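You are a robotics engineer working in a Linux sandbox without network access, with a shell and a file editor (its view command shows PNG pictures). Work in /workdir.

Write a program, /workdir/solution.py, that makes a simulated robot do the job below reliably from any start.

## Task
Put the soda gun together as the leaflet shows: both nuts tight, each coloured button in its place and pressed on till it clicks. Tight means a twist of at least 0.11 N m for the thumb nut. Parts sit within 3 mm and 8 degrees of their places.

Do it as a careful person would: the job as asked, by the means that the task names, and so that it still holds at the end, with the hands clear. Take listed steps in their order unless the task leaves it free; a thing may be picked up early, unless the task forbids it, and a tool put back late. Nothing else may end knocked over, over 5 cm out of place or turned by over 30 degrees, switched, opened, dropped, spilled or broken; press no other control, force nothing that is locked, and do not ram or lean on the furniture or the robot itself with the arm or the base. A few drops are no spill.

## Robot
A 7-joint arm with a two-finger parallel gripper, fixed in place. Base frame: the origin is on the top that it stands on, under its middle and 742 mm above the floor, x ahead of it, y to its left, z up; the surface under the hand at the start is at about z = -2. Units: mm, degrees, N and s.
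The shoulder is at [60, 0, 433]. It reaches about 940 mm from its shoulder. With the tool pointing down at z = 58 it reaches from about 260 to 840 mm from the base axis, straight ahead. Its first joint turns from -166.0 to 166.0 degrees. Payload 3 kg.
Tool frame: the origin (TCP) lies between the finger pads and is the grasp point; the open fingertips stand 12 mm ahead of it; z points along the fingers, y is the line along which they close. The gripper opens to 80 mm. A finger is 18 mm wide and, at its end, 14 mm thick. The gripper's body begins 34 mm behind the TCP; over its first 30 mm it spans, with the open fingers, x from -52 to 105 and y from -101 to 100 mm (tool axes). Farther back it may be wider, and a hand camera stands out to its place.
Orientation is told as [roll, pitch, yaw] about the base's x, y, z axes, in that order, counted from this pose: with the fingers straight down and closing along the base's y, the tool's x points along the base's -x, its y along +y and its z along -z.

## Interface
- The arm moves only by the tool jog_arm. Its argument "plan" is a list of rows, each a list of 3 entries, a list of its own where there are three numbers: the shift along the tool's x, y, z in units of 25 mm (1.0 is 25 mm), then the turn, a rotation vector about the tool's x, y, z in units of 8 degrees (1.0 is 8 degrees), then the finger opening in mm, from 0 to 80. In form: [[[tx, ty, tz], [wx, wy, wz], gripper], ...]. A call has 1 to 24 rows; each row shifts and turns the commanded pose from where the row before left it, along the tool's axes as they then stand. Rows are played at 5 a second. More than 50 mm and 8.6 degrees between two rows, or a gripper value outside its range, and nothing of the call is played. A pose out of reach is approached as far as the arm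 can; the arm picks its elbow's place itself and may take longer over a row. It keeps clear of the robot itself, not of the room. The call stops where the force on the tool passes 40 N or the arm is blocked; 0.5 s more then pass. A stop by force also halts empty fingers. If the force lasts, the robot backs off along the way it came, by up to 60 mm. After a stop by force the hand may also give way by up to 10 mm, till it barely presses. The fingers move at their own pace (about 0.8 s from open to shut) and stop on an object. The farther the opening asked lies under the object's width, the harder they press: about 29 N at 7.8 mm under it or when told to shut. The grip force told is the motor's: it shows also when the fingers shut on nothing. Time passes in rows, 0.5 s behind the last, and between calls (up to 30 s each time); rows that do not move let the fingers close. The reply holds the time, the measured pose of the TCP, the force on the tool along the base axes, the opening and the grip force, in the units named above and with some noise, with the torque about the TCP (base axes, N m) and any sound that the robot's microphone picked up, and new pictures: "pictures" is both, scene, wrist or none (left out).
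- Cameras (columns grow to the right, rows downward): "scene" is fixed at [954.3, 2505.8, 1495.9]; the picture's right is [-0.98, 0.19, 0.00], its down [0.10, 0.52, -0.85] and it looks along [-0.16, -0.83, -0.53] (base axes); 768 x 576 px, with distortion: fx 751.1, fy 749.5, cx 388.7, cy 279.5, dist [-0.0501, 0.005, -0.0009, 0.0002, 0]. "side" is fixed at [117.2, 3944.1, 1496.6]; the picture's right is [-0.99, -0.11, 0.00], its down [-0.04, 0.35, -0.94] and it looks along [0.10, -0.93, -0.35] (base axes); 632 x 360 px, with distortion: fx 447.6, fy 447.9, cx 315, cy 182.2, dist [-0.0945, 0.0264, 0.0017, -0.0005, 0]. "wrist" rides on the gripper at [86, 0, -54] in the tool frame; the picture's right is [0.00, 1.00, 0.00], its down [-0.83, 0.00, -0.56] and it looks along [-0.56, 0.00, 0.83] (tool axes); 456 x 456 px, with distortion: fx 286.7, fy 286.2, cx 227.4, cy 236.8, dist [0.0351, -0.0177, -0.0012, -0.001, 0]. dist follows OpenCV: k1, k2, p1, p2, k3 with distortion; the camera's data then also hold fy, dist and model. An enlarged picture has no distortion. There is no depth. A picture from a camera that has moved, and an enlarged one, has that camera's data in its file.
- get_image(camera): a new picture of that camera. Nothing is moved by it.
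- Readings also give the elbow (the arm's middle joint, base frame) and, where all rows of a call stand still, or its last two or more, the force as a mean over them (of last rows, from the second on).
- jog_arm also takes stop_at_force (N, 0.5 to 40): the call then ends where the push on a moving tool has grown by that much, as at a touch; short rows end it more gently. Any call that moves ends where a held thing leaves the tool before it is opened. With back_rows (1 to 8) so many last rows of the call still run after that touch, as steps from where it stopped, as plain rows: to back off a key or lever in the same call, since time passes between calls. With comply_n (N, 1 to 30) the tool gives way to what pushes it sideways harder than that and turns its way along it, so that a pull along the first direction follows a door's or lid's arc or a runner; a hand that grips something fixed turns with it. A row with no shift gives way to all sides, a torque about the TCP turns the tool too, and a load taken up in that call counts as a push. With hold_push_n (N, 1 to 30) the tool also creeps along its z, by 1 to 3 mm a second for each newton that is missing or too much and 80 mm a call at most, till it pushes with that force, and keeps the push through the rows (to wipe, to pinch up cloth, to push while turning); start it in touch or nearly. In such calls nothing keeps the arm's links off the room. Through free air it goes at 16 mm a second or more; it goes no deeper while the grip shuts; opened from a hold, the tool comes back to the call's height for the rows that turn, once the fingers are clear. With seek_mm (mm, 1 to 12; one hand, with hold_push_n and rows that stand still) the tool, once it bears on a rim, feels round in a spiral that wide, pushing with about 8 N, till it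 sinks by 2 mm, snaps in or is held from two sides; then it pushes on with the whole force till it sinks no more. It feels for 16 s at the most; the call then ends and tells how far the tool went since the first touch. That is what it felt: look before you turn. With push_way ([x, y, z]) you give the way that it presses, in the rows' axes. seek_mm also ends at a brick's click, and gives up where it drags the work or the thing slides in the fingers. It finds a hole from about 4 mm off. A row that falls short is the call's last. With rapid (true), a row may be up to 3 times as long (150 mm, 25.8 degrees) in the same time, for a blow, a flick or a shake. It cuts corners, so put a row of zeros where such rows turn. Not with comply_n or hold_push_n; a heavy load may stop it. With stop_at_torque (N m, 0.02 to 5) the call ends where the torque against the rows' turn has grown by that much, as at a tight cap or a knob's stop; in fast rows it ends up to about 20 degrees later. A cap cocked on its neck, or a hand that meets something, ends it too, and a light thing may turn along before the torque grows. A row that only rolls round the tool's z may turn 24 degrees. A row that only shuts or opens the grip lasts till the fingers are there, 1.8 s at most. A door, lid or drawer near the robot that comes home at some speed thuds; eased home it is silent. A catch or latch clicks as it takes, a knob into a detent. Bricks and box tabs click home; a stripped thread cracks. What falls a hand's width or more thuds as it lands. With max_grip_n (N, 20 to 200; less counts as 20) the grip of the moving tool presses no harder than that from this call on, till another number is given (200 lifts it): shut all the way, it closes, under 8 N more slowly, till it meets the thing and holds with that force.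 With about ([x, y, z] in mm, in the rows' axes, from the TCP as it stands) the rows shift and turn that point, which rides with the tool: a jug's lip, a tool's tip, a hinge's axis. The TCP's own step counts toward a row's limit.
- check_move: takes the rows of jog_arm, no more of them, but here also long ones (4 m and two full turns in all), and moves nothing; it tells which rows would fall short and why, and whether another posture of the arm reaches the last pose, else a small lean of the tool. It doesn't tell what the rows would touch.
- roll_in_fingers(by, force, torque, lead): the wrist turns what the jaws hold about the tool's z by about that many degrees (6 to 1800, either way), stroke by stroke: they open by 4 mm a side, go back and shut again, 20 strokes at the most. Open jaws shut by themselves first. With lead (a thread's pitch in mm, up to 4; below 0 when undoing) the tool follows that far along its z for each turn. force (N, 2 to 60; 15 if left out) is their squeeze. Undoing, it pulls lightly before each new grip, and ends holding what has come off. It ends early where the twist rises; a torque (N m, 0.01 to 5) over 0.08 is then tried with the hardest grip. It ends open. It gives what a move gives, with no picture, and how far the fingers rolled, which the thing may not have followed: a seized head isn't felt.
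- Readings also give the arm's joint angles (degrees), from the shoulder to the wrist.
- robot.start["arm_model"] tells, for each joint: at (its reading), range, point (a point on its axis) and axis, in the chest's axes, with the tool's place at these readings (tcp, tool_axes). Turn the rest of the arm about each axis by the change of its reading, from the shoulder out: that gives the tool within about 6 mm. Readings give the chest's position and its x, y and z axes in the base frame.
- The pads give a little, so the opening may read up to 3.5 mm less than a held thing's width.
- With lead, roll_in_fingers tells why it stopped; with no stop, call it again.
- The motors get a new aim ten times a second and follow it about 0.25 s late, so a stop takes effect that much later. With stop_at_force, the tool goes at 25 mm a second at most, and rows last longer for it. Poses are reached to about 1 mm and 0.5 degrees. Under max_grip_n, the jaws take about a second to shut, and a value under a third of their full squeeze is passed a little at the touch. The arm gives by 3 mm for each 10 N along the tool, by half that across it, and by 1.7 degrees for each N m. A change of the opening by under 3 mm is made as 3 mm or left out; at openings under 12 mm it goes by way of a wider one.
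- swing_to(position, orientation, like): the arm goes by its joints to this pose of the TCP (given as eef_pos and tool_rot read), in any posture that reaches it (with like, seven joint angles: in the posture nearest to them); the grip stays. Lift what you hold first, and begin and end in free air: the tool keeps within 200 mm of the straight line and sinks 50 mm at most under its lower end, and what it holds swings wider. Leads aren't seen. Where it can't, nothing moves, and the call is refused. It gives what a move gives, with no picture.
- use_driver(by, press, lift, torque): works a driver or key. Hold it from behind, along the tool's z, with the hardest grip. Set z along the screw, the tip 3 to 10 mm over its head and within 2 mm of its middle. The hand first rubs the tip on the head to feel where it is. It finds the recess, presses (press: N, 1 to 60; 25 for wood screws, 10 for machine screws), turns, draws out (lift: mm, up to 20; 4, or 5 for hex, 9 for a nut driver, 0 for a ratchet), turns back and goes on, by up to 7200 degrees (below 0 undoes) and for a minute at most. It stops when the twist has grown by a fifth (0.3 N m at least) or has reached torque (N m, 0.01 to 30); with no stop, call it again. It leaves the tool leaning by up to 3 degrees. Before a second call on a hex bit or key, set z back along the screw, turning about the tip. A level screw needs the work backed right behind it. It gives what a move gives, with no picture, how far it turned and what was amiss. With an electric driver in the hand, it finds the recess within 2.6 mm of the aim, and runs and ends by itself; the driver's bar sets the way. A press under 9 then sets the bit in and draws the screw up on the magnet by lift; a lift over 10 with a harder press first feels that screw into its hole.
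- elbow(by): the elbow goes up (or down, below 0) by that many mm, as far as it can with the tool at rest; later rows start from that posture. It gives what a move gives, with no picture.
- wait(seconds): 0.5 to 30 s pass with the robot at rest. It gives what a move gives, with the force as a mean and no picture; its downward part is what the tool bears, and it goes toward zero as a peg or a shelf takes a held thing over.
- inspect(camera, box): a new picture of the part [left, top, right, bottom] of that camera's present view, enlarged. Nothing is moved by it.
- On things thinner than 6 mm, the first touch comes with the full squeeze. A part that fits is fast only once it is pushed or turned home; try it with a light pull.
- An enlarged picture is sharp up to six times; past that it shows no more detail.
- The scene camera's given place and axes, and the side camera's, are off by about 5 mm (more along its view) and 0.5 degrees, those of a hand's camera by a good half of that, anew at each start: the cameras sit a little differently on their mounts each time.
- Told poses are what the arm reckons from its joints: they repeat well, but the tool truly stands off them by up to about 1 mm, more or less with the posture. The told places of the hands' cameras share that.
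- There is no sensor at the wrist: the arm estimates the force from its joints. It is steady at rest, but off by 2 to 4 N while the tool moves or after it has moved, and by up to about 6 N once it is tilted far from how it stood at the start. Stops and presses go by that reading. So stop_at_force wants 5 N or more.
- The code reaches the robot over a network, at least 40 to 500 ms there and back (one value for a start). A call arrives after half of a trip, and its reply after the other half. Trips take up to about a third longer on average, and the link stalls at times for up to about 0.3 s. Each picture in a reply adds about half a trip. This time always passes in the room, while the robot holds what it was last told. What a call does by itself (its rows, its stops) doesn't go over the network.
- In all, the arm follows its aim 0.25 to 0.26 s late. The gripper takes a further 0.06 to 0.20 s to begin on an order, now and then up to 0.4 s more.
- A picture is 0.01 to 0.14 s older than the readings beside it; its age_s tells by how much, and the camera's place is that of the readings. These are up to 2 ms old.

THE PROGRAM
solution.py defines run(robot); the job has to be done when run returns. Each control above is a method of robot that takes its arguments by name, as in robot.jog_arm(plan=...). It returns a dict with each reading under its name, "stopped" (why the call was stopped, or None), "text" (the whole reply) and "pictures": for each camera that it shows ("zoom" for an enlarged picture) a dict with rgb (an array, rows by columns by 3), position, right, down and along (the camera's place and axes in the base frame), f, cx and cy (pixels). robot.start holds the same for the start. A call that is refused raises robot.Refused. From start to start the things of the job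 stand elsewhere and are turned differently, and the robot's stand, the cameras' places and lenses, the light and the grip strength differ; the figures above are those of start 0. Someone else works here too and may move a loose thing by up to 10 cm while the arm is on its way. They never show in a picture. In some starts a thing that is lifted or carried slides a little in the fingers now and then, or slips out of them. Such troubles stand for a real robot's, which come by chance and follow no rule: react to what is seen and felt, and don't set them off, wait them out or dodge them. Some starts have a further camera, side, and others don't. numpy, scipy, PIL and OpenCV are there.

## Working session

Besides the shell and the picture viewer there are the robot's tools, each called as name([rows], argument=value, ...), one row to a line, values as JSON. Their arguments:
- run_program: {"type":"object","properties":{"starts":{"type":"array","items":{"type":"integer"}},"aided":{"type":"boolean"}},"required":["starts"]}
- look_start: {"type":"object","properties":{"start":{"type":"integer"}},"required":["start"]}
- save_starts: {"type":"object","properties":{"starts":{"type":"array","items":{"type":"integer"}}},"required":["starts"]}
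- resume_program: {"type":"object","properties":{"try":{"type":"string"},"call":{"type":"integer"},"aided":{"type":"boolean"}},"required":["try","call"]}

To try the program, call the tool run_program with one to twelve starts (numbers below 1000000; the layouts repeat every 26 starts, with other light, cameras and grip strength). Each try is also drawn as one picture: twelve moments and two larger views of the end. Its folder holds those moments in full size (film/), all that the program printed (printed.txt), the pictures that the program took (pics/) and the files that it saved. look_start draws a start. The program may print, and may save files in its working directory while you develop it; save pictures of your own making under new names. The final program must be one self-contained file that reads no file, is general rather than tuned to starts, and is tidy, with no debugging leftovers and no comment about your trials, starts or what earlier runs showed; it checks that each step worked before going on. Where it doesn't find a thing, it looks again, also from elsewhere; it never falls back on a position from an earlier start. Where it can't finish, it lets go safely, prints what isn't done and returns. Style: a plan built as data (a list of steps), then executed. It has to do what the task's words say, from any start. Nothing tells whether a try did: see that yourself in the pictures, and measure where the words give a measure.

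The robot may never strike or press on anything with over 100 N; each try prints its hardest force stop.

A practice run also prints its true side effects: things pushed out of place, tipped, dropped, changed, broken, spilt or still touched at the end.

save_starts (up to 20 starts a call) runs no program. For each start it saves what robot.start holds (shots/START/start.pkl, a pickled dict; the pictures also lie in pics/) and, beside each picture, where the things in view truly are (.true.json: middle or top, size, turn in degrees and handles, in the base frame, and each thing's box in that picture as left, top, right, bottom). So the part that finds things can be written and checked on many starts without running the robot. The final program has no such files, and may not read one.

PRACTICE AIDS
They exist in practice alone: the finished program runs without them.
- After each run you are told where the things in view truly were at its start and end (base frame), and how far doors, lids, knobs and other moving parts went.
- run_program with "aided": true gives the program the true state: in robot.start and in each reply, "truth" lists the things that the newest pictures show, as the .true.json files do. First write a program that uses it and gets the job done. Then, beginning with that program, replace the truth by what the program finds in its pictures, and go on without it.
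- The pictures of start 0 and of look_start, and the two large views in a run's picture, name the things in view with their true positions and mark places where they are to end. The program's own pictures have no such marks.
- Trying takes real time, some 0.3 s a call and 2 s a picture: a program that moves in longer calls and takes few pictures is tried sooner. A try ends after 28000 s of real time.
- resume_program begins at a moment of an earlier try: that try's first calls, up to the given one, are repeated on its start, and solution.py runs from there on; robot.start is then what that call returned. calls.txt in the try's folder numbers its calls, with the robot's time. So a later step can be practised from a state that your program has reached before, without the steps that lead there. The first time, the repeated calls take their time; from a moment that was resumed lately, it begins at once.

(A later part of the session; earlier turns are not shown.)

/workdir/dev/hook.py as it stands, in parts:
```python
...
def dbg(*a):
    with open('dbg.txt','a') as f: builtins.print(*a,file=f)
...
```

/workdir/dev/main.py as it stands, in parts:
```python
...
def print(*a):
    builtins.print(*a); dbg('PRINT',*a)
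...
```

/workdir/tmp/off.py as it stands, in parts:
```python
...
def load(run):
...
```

run_program(starts=[371,375,374,381,364,366,368,377,384,386,388,389], aided=true)

```text
start 371: the program ran to its end; ended at 1455 s after 759 calls; force stops 0; side effects: none; picture: runs/043_start371/film.png
truly, at the start (base frame, mm): valve middle [608.0, 565.0, 9.0], turned 133.0 degrees; valve middle [530.0, 412.0, 9.0], turned -167.0 degrees; valve middle [622.0, 299.0, 9.0], turned 91.0 degrees; valve middle [504.0, 82.0, 9.0], turned 23.0 degrees; valve middle [378.0, 450.0, 9.0], turned 82.0 degrees; valve middle [409.0, 312.0, 9.0], turned 126.0 degrees; button plate middle [698.0, 271.0, 8.0], turned -115.0 degrees; thumb nut middle [392.0, 30.0, 1.0], turned 54.0 degrees; thumb nut middle [440.0, -58.0, 1.0], turned -173.0 degrees; red button middle [590.0, 109.0, -2.0], turned -84.0 degrees; yellow button middle [326.0, 107.0, -2.0], turned 144.0 degrees; white button middle [443.0, -177.0, -2.0], turned 55.0 degrees; orange button middle [334.0, 317.0, -2.0], turned -95.0 degrees; green button middle [456.0, -118.0, -2.0], turned 120.0 degrees; blue button middle [519.0, 121.0, -2.0], turned -106.0 degrees; leaflet middle [762.0, 54.0, 116.0], turned -121.0 degrees
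truly, at the end (base frame, mm): 
put on the button plate: the button plate had to be shifted clear first
put on the button plate: the button plate needs a better grip
The soda gun is put together.

start 375: the program ran to its end; ended at 1713 s after 886 calls; force stops 0; side effects: none; picture: runs/043_start375/film.png
truly, at the start (base frame, mm): valve middle [779.0, 345.0, 17.0], turned 65.0 degrees; valve middle [730.0, 353.0, 17.0], turned -172.0 degrees; valve middle [514.0, 2.0, 17.0], turned -28.0 degrees; valve middle [392.0, 288.0, 17.0], turned 167.0 degrees; valve middle [655.0, 261.0, 17.0], turned 74.0 degrees; valve middle [442.0, 289.0, 17.0], turned -25.0 degrees; button plate middle [679.0, 133.0, 17.0], turned -133.0 degrees; thumb nut middle [499.0, 48.0, 9.0], turned -60.0 degrees; red button middle [425.0, 9.0, 6.0], turned 141.0 degrees; orange button middle [305.0, -111.0, 6.0], turned -15.0 degrees; green button middle [319.0, -154.0, 6.0], turned 172.0 degrees; leaflet middle [603.0, -158.0, 134.0], turned -135.0 degrees
truly, at the end (base frame, mm): valve middle [468.0, 159.0, 69.0], turned 106.0 degrees; valve middle [469.0, 197.0, 69.0], turned 80.0 degrees; valve middle [450.0, 178.0, 69.0], turned -8.0 degrees; valve middle [487.0, 179.0, 69.0], turned -115.0 degrees; valve middle [449.0, 140.0, 69.0], turned 75.0 degrees; valve middle [431.0, 159.0, 69.0], turned 5.0 degrees; button plate middle [459.0, 169.0, 72.0], turned -135.0 degrees; thumb nut middle [498.0, 208.0, 85.0], turned -128.0 degrees; thumb nut middle [419.0, 129.0, 85.0], turned -111.0 degrees; red button middle [469.0, 197.0, 86.0], turned -26.0 degrees; yellow button middle [487.0, 179.0, 86.0], turned -63.0 degrees; white button middle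 [450.0, 178.0, 86.0], turned 25.0 degrees; orange button middle [468.0, 159.0, 86.0], turned 128.0 degrees; green button middle [431.0, 159.0, 86.0], turned 127.0 degrees; blue button middle [449.0, 140.0, 86.0], turned -33.0 degrees; leaflet middle [603.0, -158.0, 134.0], turned -135.0 degrees
put in valve 1: the held thing left the tool; the commanded pose is now the measured one
The soda gun is put together.

start 374: the program ran to its end; ended at 2101 s after 840 calls; force stops 0; side effects: none; picture: runs/043_start374/film.png
truly, at the start (base frame, mm): valve middle [614.0, 515.0, 12.0], turned 143.0 degrees; valve middle [546.0, 158.0, 12.0], turned -159.0 degrees; valve middle [725.0, 385.0, 12.0], turned 85.0 degrees; valve middle [572.0, 225.0, 12.0], turned -73.0 degrees; valve middle [798.0, 371.0, 12.0], turned 58.0 degrees; valve middle [506.0, 496.0, 12.0], turned 28.0 degrees; button plate middle [672.0, 269.0, 10.0], turned -127.0 degrees; thumb nut middle [305.0, 213.0, 3.0], turned -179.0 degrees; thumb nut middle [656.0, 118.0, 3.0], turned -36.0 degrees; red button middle [231.0, 122.0, 0.0], turned -131.0 degrees; yellow button middle [592.0, 138.0, 0.0], turned 145.0 degrees; white button middle [326.0, 62.0, 0.0], turned -144.0 degrees; orange button middle [411.0, 60.0, 0.0], turned 149.0 degrees; green button middle [248.0, 162.0, 0.0], turned -102.0 degrees; blue button middle [506.0, 95.0, 0.0], turned -144.0 degrees; valve stand middle [613.0, 399.0, 1.0], turned -130.0 degrees
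truly, at the end (base frame, mm): button plate middle [473.0, 218.0, 67.0], turned -130.0 degrees; thumb nut middle [437.0, 174.0, 79.0], turned -140.0 degrees; thumb nut middle [509.0, 259.0, 79.0], turned -67.0 degrees; red button middle [481.0, 246.0, 80.0], turned 170.0 degrees; yellow button middle [500.0, 229.0, 80.0], turned -109.0 degrees; white button middle [463.0, 225.0, 80.0], turned 52.0 degrees; orange button middle [483.0, 208.0, 80.0], turned 105.0 degrees; green button middle [446.0, 204.0, 80.0], turned -53.0 degrees; blue button middle [466.0, 188.0, 80.0], turned 115.0 degrees; leaflet middle [685.0, -91.0, 116.0], turned -136.0 degrees; plate rest middle [672.0, 269.0, 0.0], turned -127.0 degrees; valve stand middle [613.0, 399.0, 1.0], turned -130.0 degrees
put in valve 1: the held thing left the tool; the commanded pose is now the measured one
put on the orange button: the button had to be shifted clear first
put on the green button: no clear way was found
The soda gun is put together.

start 381: the program ran to its end; ended at 1775 s after 823 calls; force stops 0; side effects: none; picture: runs/043_start381/film.png
truly, at the start (base frame, mm): valve middle [536.0, 552.0, 9.0], turned 21.0 degrees; valve middle [601.0, 206.0, 9.0], turned 143.0 degrees; valve middle [418.0, 238.0, 12.0], turned 0.0 degrees; valve middle [613.0, 152.0, 9.0], turned 6.0 degrees; valve middle [376.0, 401.0, 9.0], turned -50.0 degrees; button plate middle [733.0, 320.0, 8.0], turned -146.0 degrees; thumb nut middle [466.0, 418.0, 1.0], turned 146.0 degrees; thumb nut middle [407.0, 82.0, 1.0], turned -45.0 degrees; yellow button middle [469.0, 117.0, -2.0], turned 64.0 degrees; green button middle [330.0, 123.0, -2.0], turned -31.0 degrees; blue button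 middle [437.0, 356.0, -2.0], turned 47.0 degrees; valve stand middle [670.0, 480.0, -2.0], turned -130.0 degrees; plate rest middle [733.0, 320.0, -2.0], turned -146.0 degrees
truly, at the end (base frame, mm): button plate middle [531.0, 297.0, 64.0], turned -130.0 degrees; thumb nut middle [566.0, 340.0, 77.0], turned 124.0 degrees; thumb nut middle [495.0, 254.0, 77.0], turned -58.0 degrees; red button middle [538.0, 326.0, 78.0], turned -96.0 degrees; yellow button middle [558.0, 309.0, 78.0], turned 160.0 degrees; white button middle [521.0, 305.0, 78.0], turned -68.0 degrees; orange button middle [541.0, 288.0, 78.0], turned -159.0 degrees; green button middle [504.0, 284.0, 78.0], turned 4.0 degrees; blue button middle [523.0, 267.0, 78.0], turned 73.0 degrees; leaflet middle [755.0, -2.0, 126.0], turned -134.0 degrees; plate rest middle [733.0, 320.0, -2.0], turned -146.0 degrees; valve stand middle [670.0, 480.0, -2.0], turned -130.0 degrees
put on the yellow button: the button had to be shifted clear first
put on the red button: the fingers missed the button
The soda gun is put together.

start 364: the program ran to its end; ended at 1489 s after 728 calls; force stops 0; side effects: none; picture: runs/043_start364/film.png
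truly, at the start (base frame, mm): valve middle [632.0, 416.0, 16.0], turned 126.0 degrees; valve middle [520.0, 474.0, 16.0], turned 172.0 degrees; valve middle [469.0, 642.0, 16.0], turned -37.0 degrees; valve middle [538.0, 188.0, 16.0], turned 121.0 degrees; valve middle [292.0, 264.0, 16.0], turned -176.0 degrees; valve middle [436.0, 318.0, 19.0], turned -65.0 degrees; button plate middle [694.0, 355.0, 14.0], turned -116.0 degrees; thumb nut middle [346.0, 393.0, 8.0], turned -31.0 degrees; thumb nut middle [371.0, 10.0, 8.0], turned -76.0 degrees; red button middle [619.0, 146.0, 5.0], turned 176.0 degrees; yellow button middle [230.0, 315.0, 5.0], turned -113.0 degrees; white button middle [352.0, 62.0, 5.0], turned -130.0 degrees; orange button middle [288.0, -63.0, 5.0], turned -7.0 degrees; green button middle [402.0, 365.0, 5.0], turned 43.0 degrees; blue button middle [546.0, 81.0, 5.0], turned -50.0 degrees; leaflet middle [772.0, 62.0, 141.0], turned -134.0 degrees
truly, at the end (base frame, mm): valve middle [509.0, 346.0, 68.0], turned 134.0 degrees; valve middle [475.0, 305.0, 68.0], turned -163.0 degrees; valve middle [530.0, 330.0, 68.0], turned 3.0 degrees; valve middle [513.0, 309.0, 68.0], turned 83.0 degrees; valve middle [496.0, 288.0, 68.0], turned -174.0 degrees; button plate middle [502.0, 318.0, 71.0], turned -129.0 degrees; thumb nut middle [537.0, 361.0, 84.0], turned -34.0 degrees; thumb nut middle [467.0, 274.0, 84.0], turned -125.0 degrees; red button middle [509.0, 346.0, 85.0], turned -136.0 degrees; yellow button middle [530.0, 330.0, 85.0], turned -17.0 degrees; white button middle [492.0, 326.0, 85.0], turned -43.0 degrees; orange button middle [513.0, 309.0, 85.0], turned 92.0 degrees; green button middle [475.0, 305.0, 85.0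], turned 160.0 degrees; blue button middle [496.0, 288.0, 85.0], turned 146.0 degrees; leaflet middle [772.0, 62.0, 141.0], turned -134.0 degrees; plate rest middle [694.0, 355.0, 5.0], turned -116.0 degrees
The soda gun is put together.

start 366: the program ran to its end; ended at 1519 s after 767 calls; force stops 0; side effects: none; picture: runs/043_start366/film.png
truly, at the start (base frame, mm): valve middle [515.0, 198.0, 11.0], turned -128.0 degrees; valve middle [470.0, 340.0, 11.0], turned -104.0 degrees; valve middle [481.0, 71.0, 11.0], turned 111.0 degrees; valve middle [587.0, 75.0, 11.0], turned -179.0 degrees; valve middle [415.0, 270.0, 14.0], turned -123.0 degrees; valve middle [723.0, 432.0, 11.0], turned 48.0 degrees; button plate middle [627.0, 273.0, 10.0], turned -115.0 degrees; thumb nut middle [323.0, 302.0, 2.0], turned 87.0 degrees; thumb nut middle [270.0, 279.0, 2.0], turned -43.0 degrees; red button middle [498.0, 126.0, -1.0], turned 146.0 degrees; yellow button middle [442.0, -45.0, -1.0], turned 1.0 degrees; white button middle [482.0, 167.0, -1.0], turned -114.0 degrees; orange button middle [353.0, -63.0, -1.0], turned 6.0 degrees; blue button middle [256.0, 222.0, -1.0], turned -177.0 degrees; leaflet middle [687.0, -11.0, 116.0], turned -133.0 degrees
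truly, at the end (base frame, mm): button plate middle [413.0, 212.0, 66.0], turned -132.0 degrees; thumb nut middle [375.0, 170.0, 78.0], turned 111.0 degrees; thumb nut middle [450.0, 253.0, 78.0], turned -62.0 degrees; red button middle [421.0, 240.0, 79.0], turned -18.0 degrees; yellow button middle [441.0, 223.0, 79.0], turned 124.0 degrees; white button middle [404.0, 220.0, 79.0], turned 117.0 degrees; orange button middle [423.0, 203.0, 79.0], turned 99.0 degrees; green button middle [385.0, 201.0, 79.0], turned -136.0 degrees; blue button middle [404.0, 183.0, 79.0], turned 176.0 degrees; leaflet middle [687.0, -11.0, 116.0], turned -133.0 degrees; plate rest middle [627.0, 273.0, 0.0], turned -115.0 degrees; valve stand middle [559.0, 390.0, 0.0], turned -132.0 degrees
put on the green button: no clear way was found
The soda gun is put together.

start 368: the program ran to its end; ended at 1478 s after 721 calls; force stops 0; side effects: none; picture: runs/043_start368/film.png
truly, at the start (base frame, mm): valve middle [168.0, 355.0, 10.0], turned -178.0 degrees; valve middle [498.0, 371.0, 10.0], turned -144.0 degrees; valve middle [459.0, 294.0, 10.0], turned 86.0 degrees; valve middle [416.0, 101.0, 10.0], turned 92.0 degrees; valve middle [464.0, 333.0, 10.0], turned 115.0 degrees; button plate middle [305.0, 333.0, 8.0], turned -5.0 degrees; thumb nut middle [297.0, 62.0, 1.0], turned -71.0 degrees; thumb nut middle [793.0, 231.0, 1.0], turned 40.0 degrees; red button middle [798.0, 337.0, -2.0], turned -124.0 degrees; yellow button middle [534.0, 378.0, -2.0], turned 78.0 degrees; white button middle [727.0, 92.0, -2.0], turned 102.0 degrees; orange button middle [518.0, 54.0, -2.0], turned -49.0 degrees; green button middle [552.0, 99.0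, -2.0], turned -9.0 degrees; blue button middle [514.0, 322.0, -2.0], turned 132.0 degrees; leaflet middle [417.0, 561.0, 134.0], turned -4.0 degrees; plate rest middle [305.0, 333.0, -2.0], turned -5.0 degrees
truly, at the end (base frame, mm): 
The soda gun is put together.

start 377: the program ran to its end; ended at 1390 s after 712 calls; force stops 0; side effects: none; picture: runs/043_start377/film.png
truly, at the start (base frame, mm): valve middle [846.0, 149.0, 16.0], turned -2.0 degrees; valve middle [800.0, 183.0, 16.0], turned 130.0 degrees; valve middle [860.0, 203.0, 16.0], turned -124.0 degrees; valve middle [747.0, 44.0, 16.0], turned -110.0 degrees; valve middle [644.0, 217.0, 16.0], turned 163.0 degrees; button plate middle [681.0, 121.0, 14.0], turned 164.0 degrees; thumb nut middle [576.0, 176.0, 8.0], turned 9.0 degrees; leaflet middle [482.0, -78.0, 121.0], turned 172.0 degrees
truly, at the end (base frame, mm): valve middle [582.0, 260.0, 68.0], turned -11.0 degrees; valve middle [609.0, 261.0, 68.0], turned 135.0 degrees; valve middle [582.0, 286.0, 68.0], turned 97.0 degrees; valve middle [609.0, 286.0, 68.0], turned -104.0 degrees; valve middle [555.0, 286.0, 68.0], turned 179.0 degrees; button plate middle [582.0, 273.0, 71.0], turned 180.0 degrees; thumb nut middle [526.0, 273.0, 84.0], turned -72.0 degrees; thumb nut middle [638.0, 273.0, 84.0], turned 177.0 degrees; red button middle [609.0, 286.0, 85.0], turned 69.0 degrees; yellow button middle [609.0, 261.0, 85.0], turned 67.0 degrees; white button middle [582.0, 286.0, 85.0], turned -25.0 degrees; orange button middle [582.0, 260.0, 85.0], turned -97.0 degrees; green button middle [555.0, 286.0, 85.0], turned -166.0 degrees; blue button middle [555.0, 260.0, 85.0], turned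 171.0 degrees; plate rest middle [681.0, 121.0, 5.0], turned 164.0 degrees; leaflet middle [482.0, -78.0, 121.0], turned 172.0 degrees
The soda gun is put together.

start 384: the program ran to its end; ended at 1556 s after 718 calls; force stops 0; side effects: none; picture: runs/043_start384/film.png
truly, at the start (base frame, mm): 
truly, at the end (base frame, mm): 
The soda gun is put together.

start 386: the program ran to its end; ended at 1666 s after 779 calls; force stops 0; side effects: none; picture: runs/043_start386/film.png
truly, at the start (base frame, mm): valve middle [574.0, -366.0, 16.0], turned 173.0 degrees; valve middle [392.0, -375.0, 16.0], turned -151.0 degrees; valve middle [441.0, -321.0, 16.0], turned 78.0 degrees; valve middle [538.0, -385.0, 16.0], turned -25.0 degrees; valve middle [566.0, -116.0, 16.0], turned 38.0 degrees; valve middle [864.0, -269.0, 16.0], turned 36.0 degrees; button plate middle [679.0, -331.0, 14.0], turned -173.0 degrees; thumb nut middle [481.0, -347.0, 7.0], turned -143.0 degrees; thumb nut middle [313.0, -379.0, 7.0], turned -124.0 degrees; red button middle [139.0, -304.0, 4.0], turned 66.0 degrees; yellow button middle [223.0, -102.0, 4.0], turned 47.0 degrees; white button middle [197.0, -254.0, 4.0], turned -76.0 degrees; orange button middle [539.0, -336.0, 4.0], turned 176.0 degrees; green button middle [219.0, -54.0, 4.0], turned 110.0 degrees; blue button middle [501.0, -405.0, 4.0], turned -153.0 degrees
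truly, at the end (base frame, mm): button plate middle [499.0, -240.0, 71.0], turned -180.0 degrees; thumb nut middle [553.0, -240.0, 83.0], turned 149.0 degrees; thumb nut middle [441.0, -240.0, 83.0], turned -86.0 degrees; red button middle [525.0, -227.0, 85.0], turned -117.0 degrees; yellow button middle [525.0, -253.0, 85.0], turned 132.0 degrees; white button middle [498.0, -227.0, 85.0], turned -63.0 degrees; orange button middle [498.0, -253.0, 85.0], turned 101.0 degrees; green button middle [471.0, -227.0, 85.0], turned -15.0 degrees; blue button middle [471.0, -253.0, 85.0], turned -150.0 degrees; leaflet middle [522.0, -580.0, 136.0], turned -177.0 degrees; plate rest middle [679.0, -331.0, 4.0], turned -173.0 degrees; valve stand middle [727.0, -231.0, 5.0], turned 180.0 degrees
run down thumb nut 2: a pose was out of reach
The soda gun is put together.

start 388: the program ran to its end; ended at 1569 s after 758 calls; force stops 0; side effects: none; picture: runs/043_start388/film.png
truly, at the start (base frame, mm): valve middle [139.0, 332.0, 17.0], turned -44.0 degrees; valve middle [378.0, 199.0, 20.0], turned 76.0 degrees; valve middle [538.0, 452.0, 17.0], turned 101.0 degrees; valve middle [412.0, 70.0, 17.0], turned -13.0 degrees; valve middle [199.0, 315.0, 17.0], turned -54.0 degrees; valve middle [525.0, 201.0, 20.0], turned 71.0 degrees; button plate middle [325.0, 362.0, 15.0], turned 22.0 degrees; thumb nut middle [495.0, 320.0, 8.0], turned -133.0 degrees; thumb nut middle [833.0, 289.0, 8.0], turned -63.0 degrees; red button middle [683.0, 277.0, 5.0], turned 129.0 degrees; yellow button middle [792.0, 111.0, 5.0], turned -70.0 degrees; white button middle [732.0, 197.0, 5.0], turned -59.0 degrees; orange button middle [662.0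, 179.0, 5.0], turned 120.0 degrees; green button middle [538.0, 354.0, 5.0], turned 133.0 degrees; blue button middle [505.0, 88.0, 5.0], turned 5.0 degrees; plate rest middle [325.0, 362.0, 5.0], turned 22.0 degrees
truly, at the end (base frame, mm): 
put on the green button: no clear way was found
The soda gun is put together.

start 389: the program ran to its end; ended at 1911 s after 842 calls; force stops 0; side effects: none; picture: runs/043_start389/film.png
truly, at the start (base frame, mm): valve middle [648.0, 418.0, 10.0], turned -144.0 degrees; valve middle [479.0, 283.0, 10.0], turned -84.0 degrees; valve middle [492.0, 29.0, 10.0], turned -3.0 degrees; valve middle [712.0, 82.0, 10.0], turned 145.0 degrees; valve middle [492.0, 362.0, 10.0], turned 10.0 degrees; button plate middle [651.0, 147.0, 9.0], turned -130.0 degrees; thumb nut middle [770.0, 142.0, 1.0], turned -153.0 degrees; thumb nut middle [281.0, -94.0, 1.0], turned 124.0 degrees; red button middle [560.0, 7.0, -2.0], turned -70.0 degrees; yellow button middle [244.0, 20.0, -2.0], turned 75.0 degrees; white button middle [307.0, -159.0, -2.0], turned -117.0 degrees; orange button middle [309.0, -241.0, -2.0], turned -88.0 degrees; green button middle [264.0, -31.0, -2.0], turned -22.0 degrees; blue button middle [474.0, -37.0, -2.0], turned -58.0 degrees; leaflet middle [769.0, -101.0, 124.0], turned -126.0 degrees
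truly, at the end (base frame, mm): button plate middle [490.0, 128.0, 65.0], turned -137.0 degrees; thumb nut middle [449.0, 89.0, 77.0], turned -90.0 degrees; thumb nut middle [531.0, 165.0, 77.0], turned 140.0 degrees; red button middle [501.0, 155.0, 79.0], turned -80.0 degrees; yellow button middle [519.0, 136.0, 79.0], turned 153.0 degrees; white button middle [482.0, 136.0, 79.0], turned -109.0 degrees; orange button middle [500.0, 117.0, 79.0], turned -50.0 degrees; green button middle [462.0, 118.0, 79.0], turned 92.0 degrees; blue button middle [480.0, 99.0, 79.0], turned 139.0 degrees; plate rest middle [651.0, 147.0, -1.0], turned -130.0 degrees; leaflet middle [769.0, -101.0, 124.0], turned -126.0 degrees; valve stand middle [652.0, 290.0, -1.0], turned -137.0 degrees
run down thumb nut 1: a pose was out of reach
run down thumb nut 1: a pose was out of reach
run down thumb nut 1: a pose was out of reach
run down thumb nut 1: a pose was out of reach
run down thumb nut 1: a pose was out of reach
put on the green button: no clear way was found
The soda gun is put together.
```

```bash
cd /workdir && awk '/STEP run down thumb nut 1/,/STEP tighten thumb nut 1/' runs/043_start389/dbg.txt | cut -c1-520 | head -40; awk '/STEP run down thumb nut 2/,/STEP tighten thumb nut 2/' runs/043_start386/dbg.txt | grep -A5 roll_in| cut -c1-520 | head -8; grep -l "out of reach" runs/0{29,33,35,36,38,40,41}*/printed.txt | xargs grep "out of reach"
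```

```text
STEP run down thumb nut 1 call 429 real 1833
> height_on  
   #430 683.2 wait {'seconds': 0.5} [535.3, 156.2, 173.0] [-0.1, 0.1, 119.7] F [3.0, -0.3, -1.2] Tz -0.05 w 79.7 0.1 q [16, 20, 1, 136, -1, 22, -100]
   #431 pic 95 height_on
< height_on 5.1 s0.47
   #432 685.1 jog2 g32  [535.4, 156.2, 173.0] [-0.1, 0.1, 119.8] F [3.3, -0.6, -1.1] Tz -0.08 w 31.9 0.0 q [16, 20, 1, 136, -1, 22, -100]
   #433 686.0 swing_to {'position': [530.8, 164.7, 142.5], 'like': [19, 25, 0, 136, 0, 19, -101]} [530.5, 164.2, 142.7] [0.0, 0.1, 119.7] F [1.7, 0.2, 0.2] Tz -0.01 w 31.9 0.0 q [18, 24, 0, 136, 0, 19, -100]
   #434 check every row is in reach
   #435 687.4 jog3 g32  [530.9, 164.7, 111.0] [0.0, 0.1, 119.8] F [1.2, 0.2, 1.2] Tz 0.0 w 31.9 0.0 q [18, 29, 0, 134, -1, 15, -99]
   #436 689.0 jog5 g32 {'stop_at_force': 12} [531.0, 164.6, 97.8] [-0.1, 0.1, 119.8] F [1.1, -0.8, 0.2] Tz 0.06 w 31.9 0.0 q [18, 32, 0, 133, -1, 14, -99]
   #437 739.6 roll_in_fingers {'by': 900, 'lead': 0.8, 'torque': 0.1} [530.8, 165.4, 95.7] [0.1, 0.3, -60.6] F [0.8, -0.7, 2.2] Tz -0.15 w 28.6 0.0 q [38, 34, -14, 132, 30, 16, 57] fingers rolled: 900.0 strokes: 6
   #438 742.3 jog3 g28.6 {'stop_at_force': 25} [530.3, 165.4, 142.2] [-0.4, 0.4, -60.7] F [1.5, -0.1, 0.0] Tz -0.04 w 28.6 0.0 q [43, 26, -20, 134, 25, 22, 61]
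> height_on  
   #439 743.4 wait {'seconds': 0.5} [530.5, 165.3, 142.1] [-0.3, 0.4, -60.7] F [1.5, -0.1, 0.0] Tz -0.03 w 28.6 0.0 q [42, 26, -20, 134, 25, 22, 61]
   #440 pic 96 height_on
< height_on 3.0 s0.43
   #441 744.6 jog2 g32  [530.5, 165.3, 142.1] [-0.4, 0.4, -60.7] F [1.5, -0.1, 0.2] Tz -0.03 w 31.7 0.1 q [42, 27, -20, 134, 25, 22, 61]
   #442 746.1 swing_to {'position': [530.8, 164.7, 141.5], 'like': [19, 25, 0, 136, 0, 19, 65]} [531.0, 164.3, 141.3] [-0.1, 0.1, -45.5] F [0.5, -0.6, -2.3] Tz -0.03 w 31.7 0.0 q [18, 25, 0, 136, 0, 19, 65]
   #443 check every row is in reach
   #444 747.5 jog3 g32  [531.0, 164.2, 110.9] [-0.1, 0.1, -45.6] F [1.5, -1.7, -0.7] Tz -0.01 w 31.7 0.1 q [19, 29, 0, 134, 0, 15, 64]
   #445 749.1 jog5 g32 {'stop_at_force': 12} [530.6, 165.4, 96.7] [-0.1, 0.1, -45.6] F [-0.2, -0.9, -1.9] Tz 0.03 w 31.7 0.1 q [19, 32, 0, 133, 0, 14, 64]
   #446 807.8 roll_in_fingers {'by': 900, 'lead': 0.8, 'torque': 0.1} [530.9, 165.0, 93.7] [-0.4, 0.8, -46.5] F [1.2, -1.1, -0.2] Tz 0.03 w 28.4 0.0 q [27, 33, -6, 132, 15, 15, 54] fingers rolled: 900.0 strokes: 6
   #447 810.5 jog3 g28.4 {'stop_at_force': 25} [530.5, 164.5, 141.6] [0.0, 0.7, -46.5] F [0.2, 0.3, -0.3] Tz -0.08 w 28.4 0.1 q [29, 25, -8, 135, 13, 19, 56]
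> height_on  
   #448 811.6 wait {'seconds': 0.5} [530.7, 164.5, 141.6] [0.0, 0.7, -46.5] F [0.2, 0.3, -0.3] Tz -0.08 w 28.4 0.0 q [29, 25, -8, 135, 13, 19, 56]
   #449 pic 97 height_on
< height_on 0.9 s0.43
   #450 812.9 jog2 g32  [530.6, 164.5, 141.6] [0.0, 0.7, -46.5] F [0.3, 0.3, -0.4] Tz -0.08 w 32.6 0.0 q [29, 25, -8, 135, 13, 19, 56]
   #451 814.0 swing_to {'position': [530.8, 164.7, 140.4], 'like': [19, 25, 0, 136, 0, 19, 66]} [530.6, 164.8, 140.3] [-0.2, 0.1, -46.5] F [1.4, 0.0, -0.6] Tz -0.04 w 32.6 0.0 q [19, 25, 0, 136, 0, 19, 65]
   #452 check every row is in reach
   #453 815.4 jog3 g32  [530.4, 164.7, 109.4] [-0.1, 0.2, -46.5] F [2.7, 0.0, 0.0] Tz -0.09 w 32.6 0.1 q [19, 30, 0, 134, 1, 15, 65]
   #454 817.1 jog5 g32 {'stop_at_force': 12} [530.7, 165.0, 95.3] [-0.1, 0.2, -46.5] F [1.4, -0.5, 0.4] Tz 0.04 w 32.6 0.0 q [19, 32, 0, 133, 1, 14, 64]
   #455 884.9 roll_in_fingers {'by': 900, 'lead': 0.8, 'torque': 0.1} [530.3, 164.5, 95.7] [-0.3, 0.3, -150.6] F [0.9, -0.5, -0.6] Tz -0.07 w 28.6 0.0 q [90, 71, -64, 126, 89, 58, 118] fingers rolled: 560.0 strokes: 8
   #456 885.9 jog3 g28.6 {'stop_at_force': 25} [530.3, 164.5, 95.7] [-0.3, 0.3, -150.6] F [0.9, -0.6, -0.8] Tz -0.07 w 28.6 0.0 q [90, 71, -64, 126, 89, 58, 118] out of reach, approached as far as the arm can: row 2 (row 2: joint 7 at its end (1 is at the shoulder); short by 22.0 mm and 0.0 degrees)
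PRINT run down thumb nut 1: a pose was out of reach
> recover
   #457 886.9 jog2 g28.6  [530.3, 164.5, 95.7] [-0.3, 0.3, -150.6] F [1.0, -0.5, -0.7] Tz -0.06 w 28.6 0.1 q [90, 71, -64, 126, 89, 58, 118]
   #458 887.9 jog3 g28.6 {'stop_at_force': 25} [530.6, 164.0, 97.7] [0.3, 0.3, -150.6] F [0.7, -1.1, 0.0] Tz 0.03 w 28.6 0.1 q [90, 70, -64, 126, 88, 57, 119] out of reach, approached as far as the arm can: row 2 (row 2: joint 7 at its end (1 is at the shoulder); short by 21.0 mm and 0.0 degrees)
PRINT run down thumb nut 1: a pose was out of reach
> recover
   #503 936.3 roll_in_fingers {'by': 900, 'lead': 0.8, 'torque': 0.1} [441.7, -240.2, 101.7] [-0.3, -0.1, -15.8] F [-0.4, -0.7, -0.3] Tz -0.08 w 28.8 0.1 q [-27, 27, -3, 143, 7, 9, -22] fingers rolled: 900.0 strokes: 7
   #504 938.9 jog3 g28.8 {'stop_at_force': 25} [441.1, -240.3, 147.9] [0.2, -0.1, -15.8] F [-1.1, 0.1, 1.3] Tz -0.1 w 28.8 0.1 q [-26, 19, -4, 145, 6, 15, -21]
> height_on  
   #505 940.0 wait {'seconds': 0.5} [441.2, -240.2, 147.7] [0.2, -0.1, -15.8] F [-1.1, 0.2, 1.2] Tz -0.11 w 28.8 0.1 q [-26, 19, -4, 145, 6, 15, -21]
   #506 pic 105 height_on
< height_on 3.0 s0.36
--
   #512 1004.4 roll_in_fingers {'by': 900, 'lead': 0.8, 'torque': 0.1} [441.5, -240.0, 100.2] [-0.9, -0.2, -16.3] F [-1.1, -0.3, -0.3] Tz -0.08 w 28.6 0.1 q [-26, 28, -4, 143, 7, 8, -20] fingers rolled: 900.0 strokes: 7
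```

```bash
cd /workdir && awk '/STEP run down thumb nut 1/,/STEP tighten thumb nut 1/' runs/043_start389/dbg.txt | cut -c1-420 | sed -n 41,62p | grep -v "PRINT\|recover"; grep -B1 -A5 "out of reach, app" runs/043_start386/dbg.txt | cut -c1-330; python3 - <<'E'
import re,glob
n=0
for f in sorted(glob.glob('/workdir/runs/0[34]*/dbg.txt')):
    L=open(f).read().splitlines()
    for i,l in enumerate(L):
        if 'roll_in_fingers' in l and ' q [' in l:
            n+=1; q=eval(re.search(r' q (\[.*?\])',l).group(1)); q0=eval(re.search(r' q (\[.*?\])',L[i-1]).group(1))
            if abs(q[2])>30 or q[6]>112: print(f[14:26],q0,q,l[l.index('fingers rolled'):][:60],'|', 'reach' in L[i+1])
print(n)
E
```

```text
   #459 888.9 jog2 g28.6  [530.8, 164.4, 97.6] [0.2, 0.3, -150.6] F [0.8, -0.8, -0.3] Tz 0.04 w 28.6 0.1 q [90, 70, -64, 126, 88, 57, 119]
   #460 890.4 jog3 g28.6 {'stop_at_force': 25} [530.3, 164.5, 112.6] [-0.1, 0.7, -150.2] F [0.1, 0.5, 1.2] Tz -0.07 w 28.6 0.1 q [92, 71, -67, 127, 88, 60, 118] out of reach, approached as far as the arm can: row 2 (row 2: joint 7 at its end (1 is at the shoulder); short by 6.0 mm and 0.0 degrees)
   #461 891.4 jog2 g28.6  [530.2, 164.5, 112.5] [-0.1, 0.6, -150.2] F [0.0, 0.2, 1.0] Tz -0.08 w 28.6 0.0 q [92, 71, -67, 127, 88, 60, 118]
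   #462 892.4 jog2 g28.6 {'stop_at_force': 25} [530.4, 164.4, 116.7] [-0.1, 0.6, -150.2] F [-0.1, 0.3, 0.2] Tz 0.02 w 28.6 0.1 q [93, 72, -68, 128, 89, 62, 118] out of reach, approached as far as the arm can: row 2 (row 2: joint 7 at its end (1 is at the shoulder); short by 23.0 mm and 0.0 degrees)
   #463 893.4 jog2 g28.6  [530.5, 164.3, 116.7] [-0.1, 0.6, -150.2] F [0.0, 0.3, 0.2] Tz 0.02 w 28.6 0.1 q [93, 72, -68, 128, 89, 62, 118]
   #464 894.6 jog2 g28.6 {'stop_at_force': 25} [530.6, 163.4, 127.7] [0.0, 0.7, -149.8] F [0.0, -0.9, 0.7] Tz 0.09 w 28.6 0.1 q [95, 75, -71, 128, 90, 66, 118] out of reach, approached as far as the arm can: row 2 (row 2: joint 7 at its end (1 is at the shoulder); short by 13.0 mm and 0.0 degrees)
   #465 895.6 jog2 g28.6  [530.7, 163.5, 127.6] [0.0, 0.7, -149.8] F [0.1, -0.8, 0.8] Tz 0.08 w 28.6 0.0 q [95, 75, -71, 128, 90, 66, 118]
   #466 896.9 jog2 g28.6 {'stop_at_force': 25} [530.8, 164.9, 137.5] [0.0, 0.7, -149.8] F [-0.1, -1.6, 0.7] Tz -0.11 w 28.6 0.0 q [95, 73, -71, 129, 88, 65, 119]
> height_on  
   #467 898.0 wait {'seconds': 0.5} [530.8, 164.9, 137.5] [0.0, 0.7, -149.8] F [0.0, -1.5, 0.6] Tz -0.11 w 28.6 0.1 q [95, 73, -71, 129, 88, 65, 119]
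   #468 pic 98 height_on
< height_on -0.0 s0.39
   #469 899.2 jog2 g32  [530.8, 164.9, 137.5] [0.0, 0.7, -149.8] F [-0.2, -1.5, 0.8] Tz -0.12 w 31.7 0.1 q [95, 73, -71, 129, 88, 65, 119]
   #470 918.3 swing_to {'position': [487.1, 206.0, 267.9], 'like': [95, 27, -72, 130, 33, 61, -43]} [487.4, 205.4, 268.4] [8.4, 11.6, 44.0] F [2.0, -0.8, -0.1] Tz -0.06 w 31.7 0.0 q [92, 24, -69, 130, 30, 59, -40]
   #471 922.9 swing_to {'position': [530.8, 164.7, 392.0], 'like': [94, -19, -72, 131, -21, 58, -205]} [530.7, 164.5, 392.2] [0.1, 0.1, -119.8] F [1.5, -0.2, 0.8] Tz -0.11 w 31.7 0.1 q [93, -18, -70, 130, -21, 57, -205]
   #472 924.8 swing_to {'position': [568.9, 144.1, 375.4], 'like': [58, -3, -38, 132, -26, 46, -202]} [569.2, 144.0, 375.2] [17.1, -5.0, -121.9] F [1.7, -1.0, -0.4] Tz -0.14 w 31.7 0.0 q [57, -2, -37, 131, -25, 46, -202]
   #521 1075.1 roll_in_fingers {'by': 900, 'lead': 0.8, 'torque': 0.1} [444.2, -241.3, 100.7] [0.1, -0.4, 156.8] F [1.0, -1.7, 1.5] Tz -0.07 w 28.6 0.0 q [35, 54, -56, 134, 81, 43, 118] fingers rolled: 700.0 strokes: 9
   #522 1077.2 jog3 g28.6 {'stop_at_force': 25} [444.0, -241.5, 134.8] [0.1, -0.3, 156.8] F [0.0, 0.4, -0.6] Tz 0.14 w 28.6 0.1 q [49, 73, -72, 136, 90, 65, 119] out of reach, approached as far as the arm can: row 3 (row 3: joint 7 at its end (1 is at the shoulder); short by 11.0 mm and 0.0 degrees)
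PRINT run down thumb nut 2: a pose was out of reach
> recover
   #523 1078.2 jog2 g28.6  [444.0, -241.5, 134.7] [0.1, -0.3, 156.8] F [0.0, 0.4, -0.6] Tz 0.12 w 28.6 0.0 q [49, 73, -72, 136, 90, 65, 119]
   #524 1079.4 jog2 g28.6 {'stop_at_force': 25} [443.1, -241.2, 145.8] [0.0, 0.1, 156.8] F [-0.3, -1.2, 0.2] Tz -0.16 w 28.6 0.1 q [50, 72, -73, 137, 89, 66, 118]
> height_on  
031_start209 [36, 34, -9, 130, 20, 16, 39] [68, 43, -37, 126, 58, 29, -49] fingers rolled: 84.0 strokes: 5 stopped: the twist at the wr | False
031_start220 [-78, 29, -1, 140, 1, 9, -51] [-36, 38, -34, 135, 61, 24, 86] fingers rolled: 900.0 strokes: 6 | False
032_start141 [25, 29, 0, 136, 0, 13, -34] [56, 34, -24, 133, 42, 20, 115] fingers rolled: 900.0 strokes: 6 | False
032_start209 [22, 33, 0, 131, 0, 15, -14] [66, 42, -35, 127, 57, 27, 119] fingers rolled: 580.0 strokes: 10 | False
032_start209 [67, 43, -36, 126, 58, 29, 39] [66, 43, -36, 126, 57, 28, 41] fingers rolled: 1.0 strokes: 2 stopped: the twist at the wri | False
032_start213 [70, 40, -33, 128, 53, 26, 39] [72, 40, -35, 128, 54, 27, 55] fingers rolled: 16.0 strokes: 2 stopped: the twist at the wr | False
032_start220 [-80, 29, 0, 140, 1, 9, -51] [-37, 38, -33, 135, 62, 22, 85] fingers rolled: 900.0 strokes: 6 | False
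034_start324 [-79, 29, -1, 140, 1, 9, -51] [-36, 38, -34, 134, 62, 24, 85] fingers rolled: 900.0 strokes: 6 | False
034_start328 [28, 30, 0, 134, -1, 14, -35] [57, 34, -22, 131, 41, 20, 114] fingers rolled: 900.0 strokes: 6 | False
034_start329 [33, 43, 0, 110, 0, 26, -29] [90, 74, -62, 103, 79, 60, 118] fingers rolled: 700.0 strokes: 9 | False
034_start333 [18, 43, 0, 108, 0, 27, 19] [73, 72, -60, 103, 77, 58, 119] fingers rolled: 590.0 strokes: 9 | False
034_start333 [63, 42, -34, 126, 55, 27, 40] [63, 42, -34, 126, 55, 27, 41] fingers rolled: 1.0 strokes: 2 stopped: the twist at the wri | False
036_start345 [28, 36, 1, 124, -2, 19, -16] [85, 58, -52, 118, 71, 45, 119] fingers rolled: 580.0 strokes: 10 | False
036_start354 [28, 30, 0, 134, 0, 14, -35] [57, 35, -23, 131, 41, 20, 115] fingers rolled: 900.0 strokes: 6 | False
036_start354 [70, 40, -35, 129, 56, 26, 39] [70, 40, -35, 129, 56, 26, 43] fingers rolled: 1.0 strokes: 2 stopped: the twist at the wri | False
043_start364 [32, 30, 0, 135, 0, 13, -31] [63, 34, -23, 133, 42, 19, 118] fingers rolled: 900.0 strokes: 6 | False
043_start374 [30, 33, 0, 130, 0, 16, -35] [58, 37, -23, 127, 41, 21, 116] fingers rolled: 900.0 strokes: 6 | False
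043_start374 [24, 26, 0, 149, -1, 4, -8] [81, 40, -43, 141, 75, 27, 119] fingers rolled: 700.0 strokes: 9 | False
043_start375 [24, 29, 0, 136, -1, 13, -33] [54, 34, -22, 133, 43, 18, 114] fingers rolled: 900.0 strokes: 6 | False
043_start381 [33, 43, 0, 110, 0, 26, -29] [75, 55, -41, 106, 55, 40, 39] fingers rolled: 613.0 strokes: 10 stopped: the twist at the  | False
043_start386 [-25, 35, 0, 124, 0, 20, -39] [9, 42, -31, 120, 46, 28, 109] fingers rolled: 900.0 strokes: 6 | False
043_start386 [-31, 27, 0, 143, 1, 8, -17] [35, 54, -56, 134, 81, 43, 118] fingers rolled: 700.0 strokes: 9 | True
043_start389 [19, 32, 0, 133, 1, 14, 64] [90, 71, -64, 126, 89, 58, 118] fingers rolled: 560.0 strokes: 8 | True
506
```

```bash
cd /workdir && python3 - <<'E'
import re,glob,numpy as np
R=[]
for f in sorted(glob.glob('/workdir/runs/0[234]*/dbg.txt')):
    L=open(f).read().splitlines()
    for i,l in enumerate(L):
        if 'roll_in_fingers' in l and ' q [' in l and "'by': 900" in l and ' q [' in L[i-1]:
            q=eval(re.search(r' q (\[.*?\])',l).group(1)); q0=eval(re.search(r' q (\[.*?\])',L[i-1]).group(1))
            R.append((q0[6],q[6],q[2]-q0[2],float(re.search(r'rolled: (\S+)',l).group(1)),'torque asked' in l))
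R=np.array(R)
for lo in range(-220,120,30):
    m=(R[:,0]>=lo)&(R[:,0]<lo+30); r=R[m]
    if len(r):
        s=r[r[:,3]<900]
        print(lo,len(r),'full end q7',np.unique((r[r[:,3]>=900,1]/20).round()*20),'short',len(s),'nostop',int((s[:,4]==0).sum()),'max q7',s[:,1].max() if len(s) else 0,'drift',r[:,2].min(),r[:,2].max())
E
grep -h "roll_in" runs/043_start389/dbg.txt | sed 's/.*Tz/Tz/' | cut -c1-330
```

```text
-190 8 full end q7 [-20.   0.] short 2 nostop 1 max q7 -17.0 drift -23.0 -2.0
-160 45 full end q7 [ 0. 20. 40.] short 5 nostop 1 max q7 27.0 drift -20.0 1.0
-130 10 full end q7 [20. 40. 60.] short 2 nostop 0 max q7 -96.0 drift -32.0 1.0
-100 13 full end q7 [60.] short 5 nostop 0 max q7 19.0 drift -16.0 -1.0
-70 10 full end q7 [ 40.  80. 100.] short 2 nostop 1 max q7 23.0 drift -33.0 20.0
-40 188 full end q7 [-40. -20.  -0.  20. 100. 120.] short 58 nostop 10 max q7 119.0 drift -62.0 21.0
-10 201 full end q7 [-20.  -0.  20.] short 80 nostop 13 max q7 119.0 drift -60.0 16.0
20 98 full end q7 [20. 40.] short 58 nostop 11 max q7 118.0 drift -27.0 26.0
50 50 full end q7 [20. 40. 60.] short 27 nostop 4 max q7 118.0 drift -64.0 22.0
80 7 full end q7 [20. 40. 80.] short 3 nostop 1 max q7 46.0 drift -2.0 31.0
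Tz -0.15 w 28.6 0.0 q [38, 34, -14, 132, 30, 16, 57] fingers rolled: 900.0 strokes: 6
Tz 0.03 w 28.4 0.0 q [27, 33, -6, 132, 15, 15, 54] fingers rolled: 900.0 strokes: 6
Tz -0.07 w 28.6 0.0 q [90, 71, -64, 126, 89, 58, 118] fingers rolled: 560.0 strokes: 8
Tz 0.05 w 28.4 0.0 q [17, 32, 1, 133, -3, 14, -17] fingers rolled: 552.0 strokes: 8
Tz 0.03 w 28.4 0.1 q [26, 32, -5, 133, 12, 13, -25] fingers rolled: 526.0 strokes: 8 stopped: the twist at the wrist rose to the torque asked for
Tz -0.01 w 28.1 0.1 q [39, 34, -15, 132, 31, 16, 57] fingers rolled: 12.0 strokes: 2 stopped: the twist at the wrist rose to the torque asked for
Tz -0.09 w 28.4 0.1 q [12, 25, 0, 151, -3, 2, -11] fingers rolled: 900.0 strokes: 7
Tz -0.16 w 28.4 0.1 q [12, 25, 0, 151, -2, 3, -10] fingers rolled: 900.0 strokes: 7
Tz 0.03 w 28.4 0.0 q [33, 27, -10, 148, 47, 6, 72] fingers rolled: 578.0 strokes: 11
Tz 0.05 w 28.4 0.0 q [-1, 26, 6, 149, -36, 4, -43] fingers rolled: 380.0 strokes: 8
Tz -0.09 w 28.3 0.1 q [-1, 26, 6, 149, -35, 5, -94] fingers rolled: 285.0 strokes: 8 stopped: the twist at the wrist rose to the torque asked for
Tz 0.03 w 28.3 0.1 q [52, 31, -26, 145, 67, 15, 41] fingers rolled: 1.0 strokes: 2 stopped: the twist at the wrist rose to the torque asked for
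```

```bash
cd /workdir && grep -n "unwind" src/*.py; diff -rq src tmp/src_042; sed -n '/def twist/,/def shoot/p' src/40_arm.py; sed -n '/def reach_down/,/def press/p' src/90_fitter.py; python3 - <<'E'
import pickle,glob
print(pickle.load(open(glob.glob('/workdir/shots/*/start.pkl')[0],'rb'))['arm_model']['range'])
E
```

```text
Files src/50_gun.py and tmp/src_042/50_gun.py differ
Files src/70_bench.py and tmp/src_042/70_bench.py differ
Files src/85_handler.py and tmp/src_042/85_handler.py differ
Files src/90_fitter.py and tmp/src_042/90_fitter.py differ
    def twist(self, angle):
        """Turns the hand about its own axis; clockwise from above if the angle is positive."""
        count = int(abs(angle) / 15) + 1
        row = [[0, 0, 0], [0, 0, angle / count / 8], self.opening]
        self.note(self.robot.jog_arm(plan=[row] * count))
        if self.reply["stopped"]:
            raise Trouble(self.reply["stopped"])

    def roll(self, **options):
        """Turns what is between the fingers; tells whether that ended at the torque asked for."""
        self.note(self.robot.roll_in_fingers(**options))
        self.opening = float(np.clip(self.width, 0, 80))
        return "torque asked" in (self.reply["stopped"] or "")

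    def shoot(self, point=None, radius=None):
    def reach_down(self, tips, opening):
        """Brings the upright fingers' tips down to that point, and gives their pose."""
        self.arm.grip(opening)
        yaws = self.arm.pose[3] + np.arange(0, 360, 15)
        poses = poses_for(tips, 12 * Z, yaws, 0 * yaws)
        paths = np.stack([shifted(poses, 45 * Z), poses], 1)
        solids = self.bench.large_things
        _, pose = paths[self.pilot.approach(
            paths, 0, lambda index: self.pilot.room_along(paths[index], solids, opening))]
        self.handler.clear_height = pose[2] + 45
        self.arm.move(shifted(pose, 14 * Z), step=12)
        self.arm.move(pose, step=3, stop_at_force=12)
        return pose

    def run_down(self, seat):
        """Rolls the nut down its stud, till it is seen on the plate and the twist has risen."""
        firm, rest = False, FITTINGS[NUT].rest
        for _ in range(8):
            height = self.height_on(seat, 1.5 if firm else rest)
            if firm and height <= 1.5:
                return
            if height > rest:
                self.bench.fitted.pop()
                self.put_on(seat)
            self.reach_down(self.seated(seat).at(15 + np.clip(height, 0, 5) / 2), 32)
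            firm = self.arm.roll(by=900, lead=0.8, torque=TIGHT + 0.03)
            self.handler.rise()
        raise Trouble("the nut does not go down")

    def tighten(self, seat):
        """Turns the nut on with the hardest grip till the fingers slip, then tries its twist."""
        arm = self.arm
        self.reach_down(self.seated(seat).at(14.2), 29)
        for _ in range(4):
            arm.twist(arm.linkage.low[6] + 65 - arm.joints[6])
            arm.grip(0)
            arm.twist(180)
            arm.grip(29)
        firm = arm.roll(by=360, force=40, torque=TIGHT + 0.015)
        self.handler.rise()
        if not firm:
            raise Trouble("the nut is not tight yet")

    def press(self, seat):
[[-164.0, 164.0], [-99.0, 99.0], [-164.0, 164.0], [6.0, 174.0], [-164.0, 164.0], [-33.0, 179.0], [-209.0, 119.0]]
```

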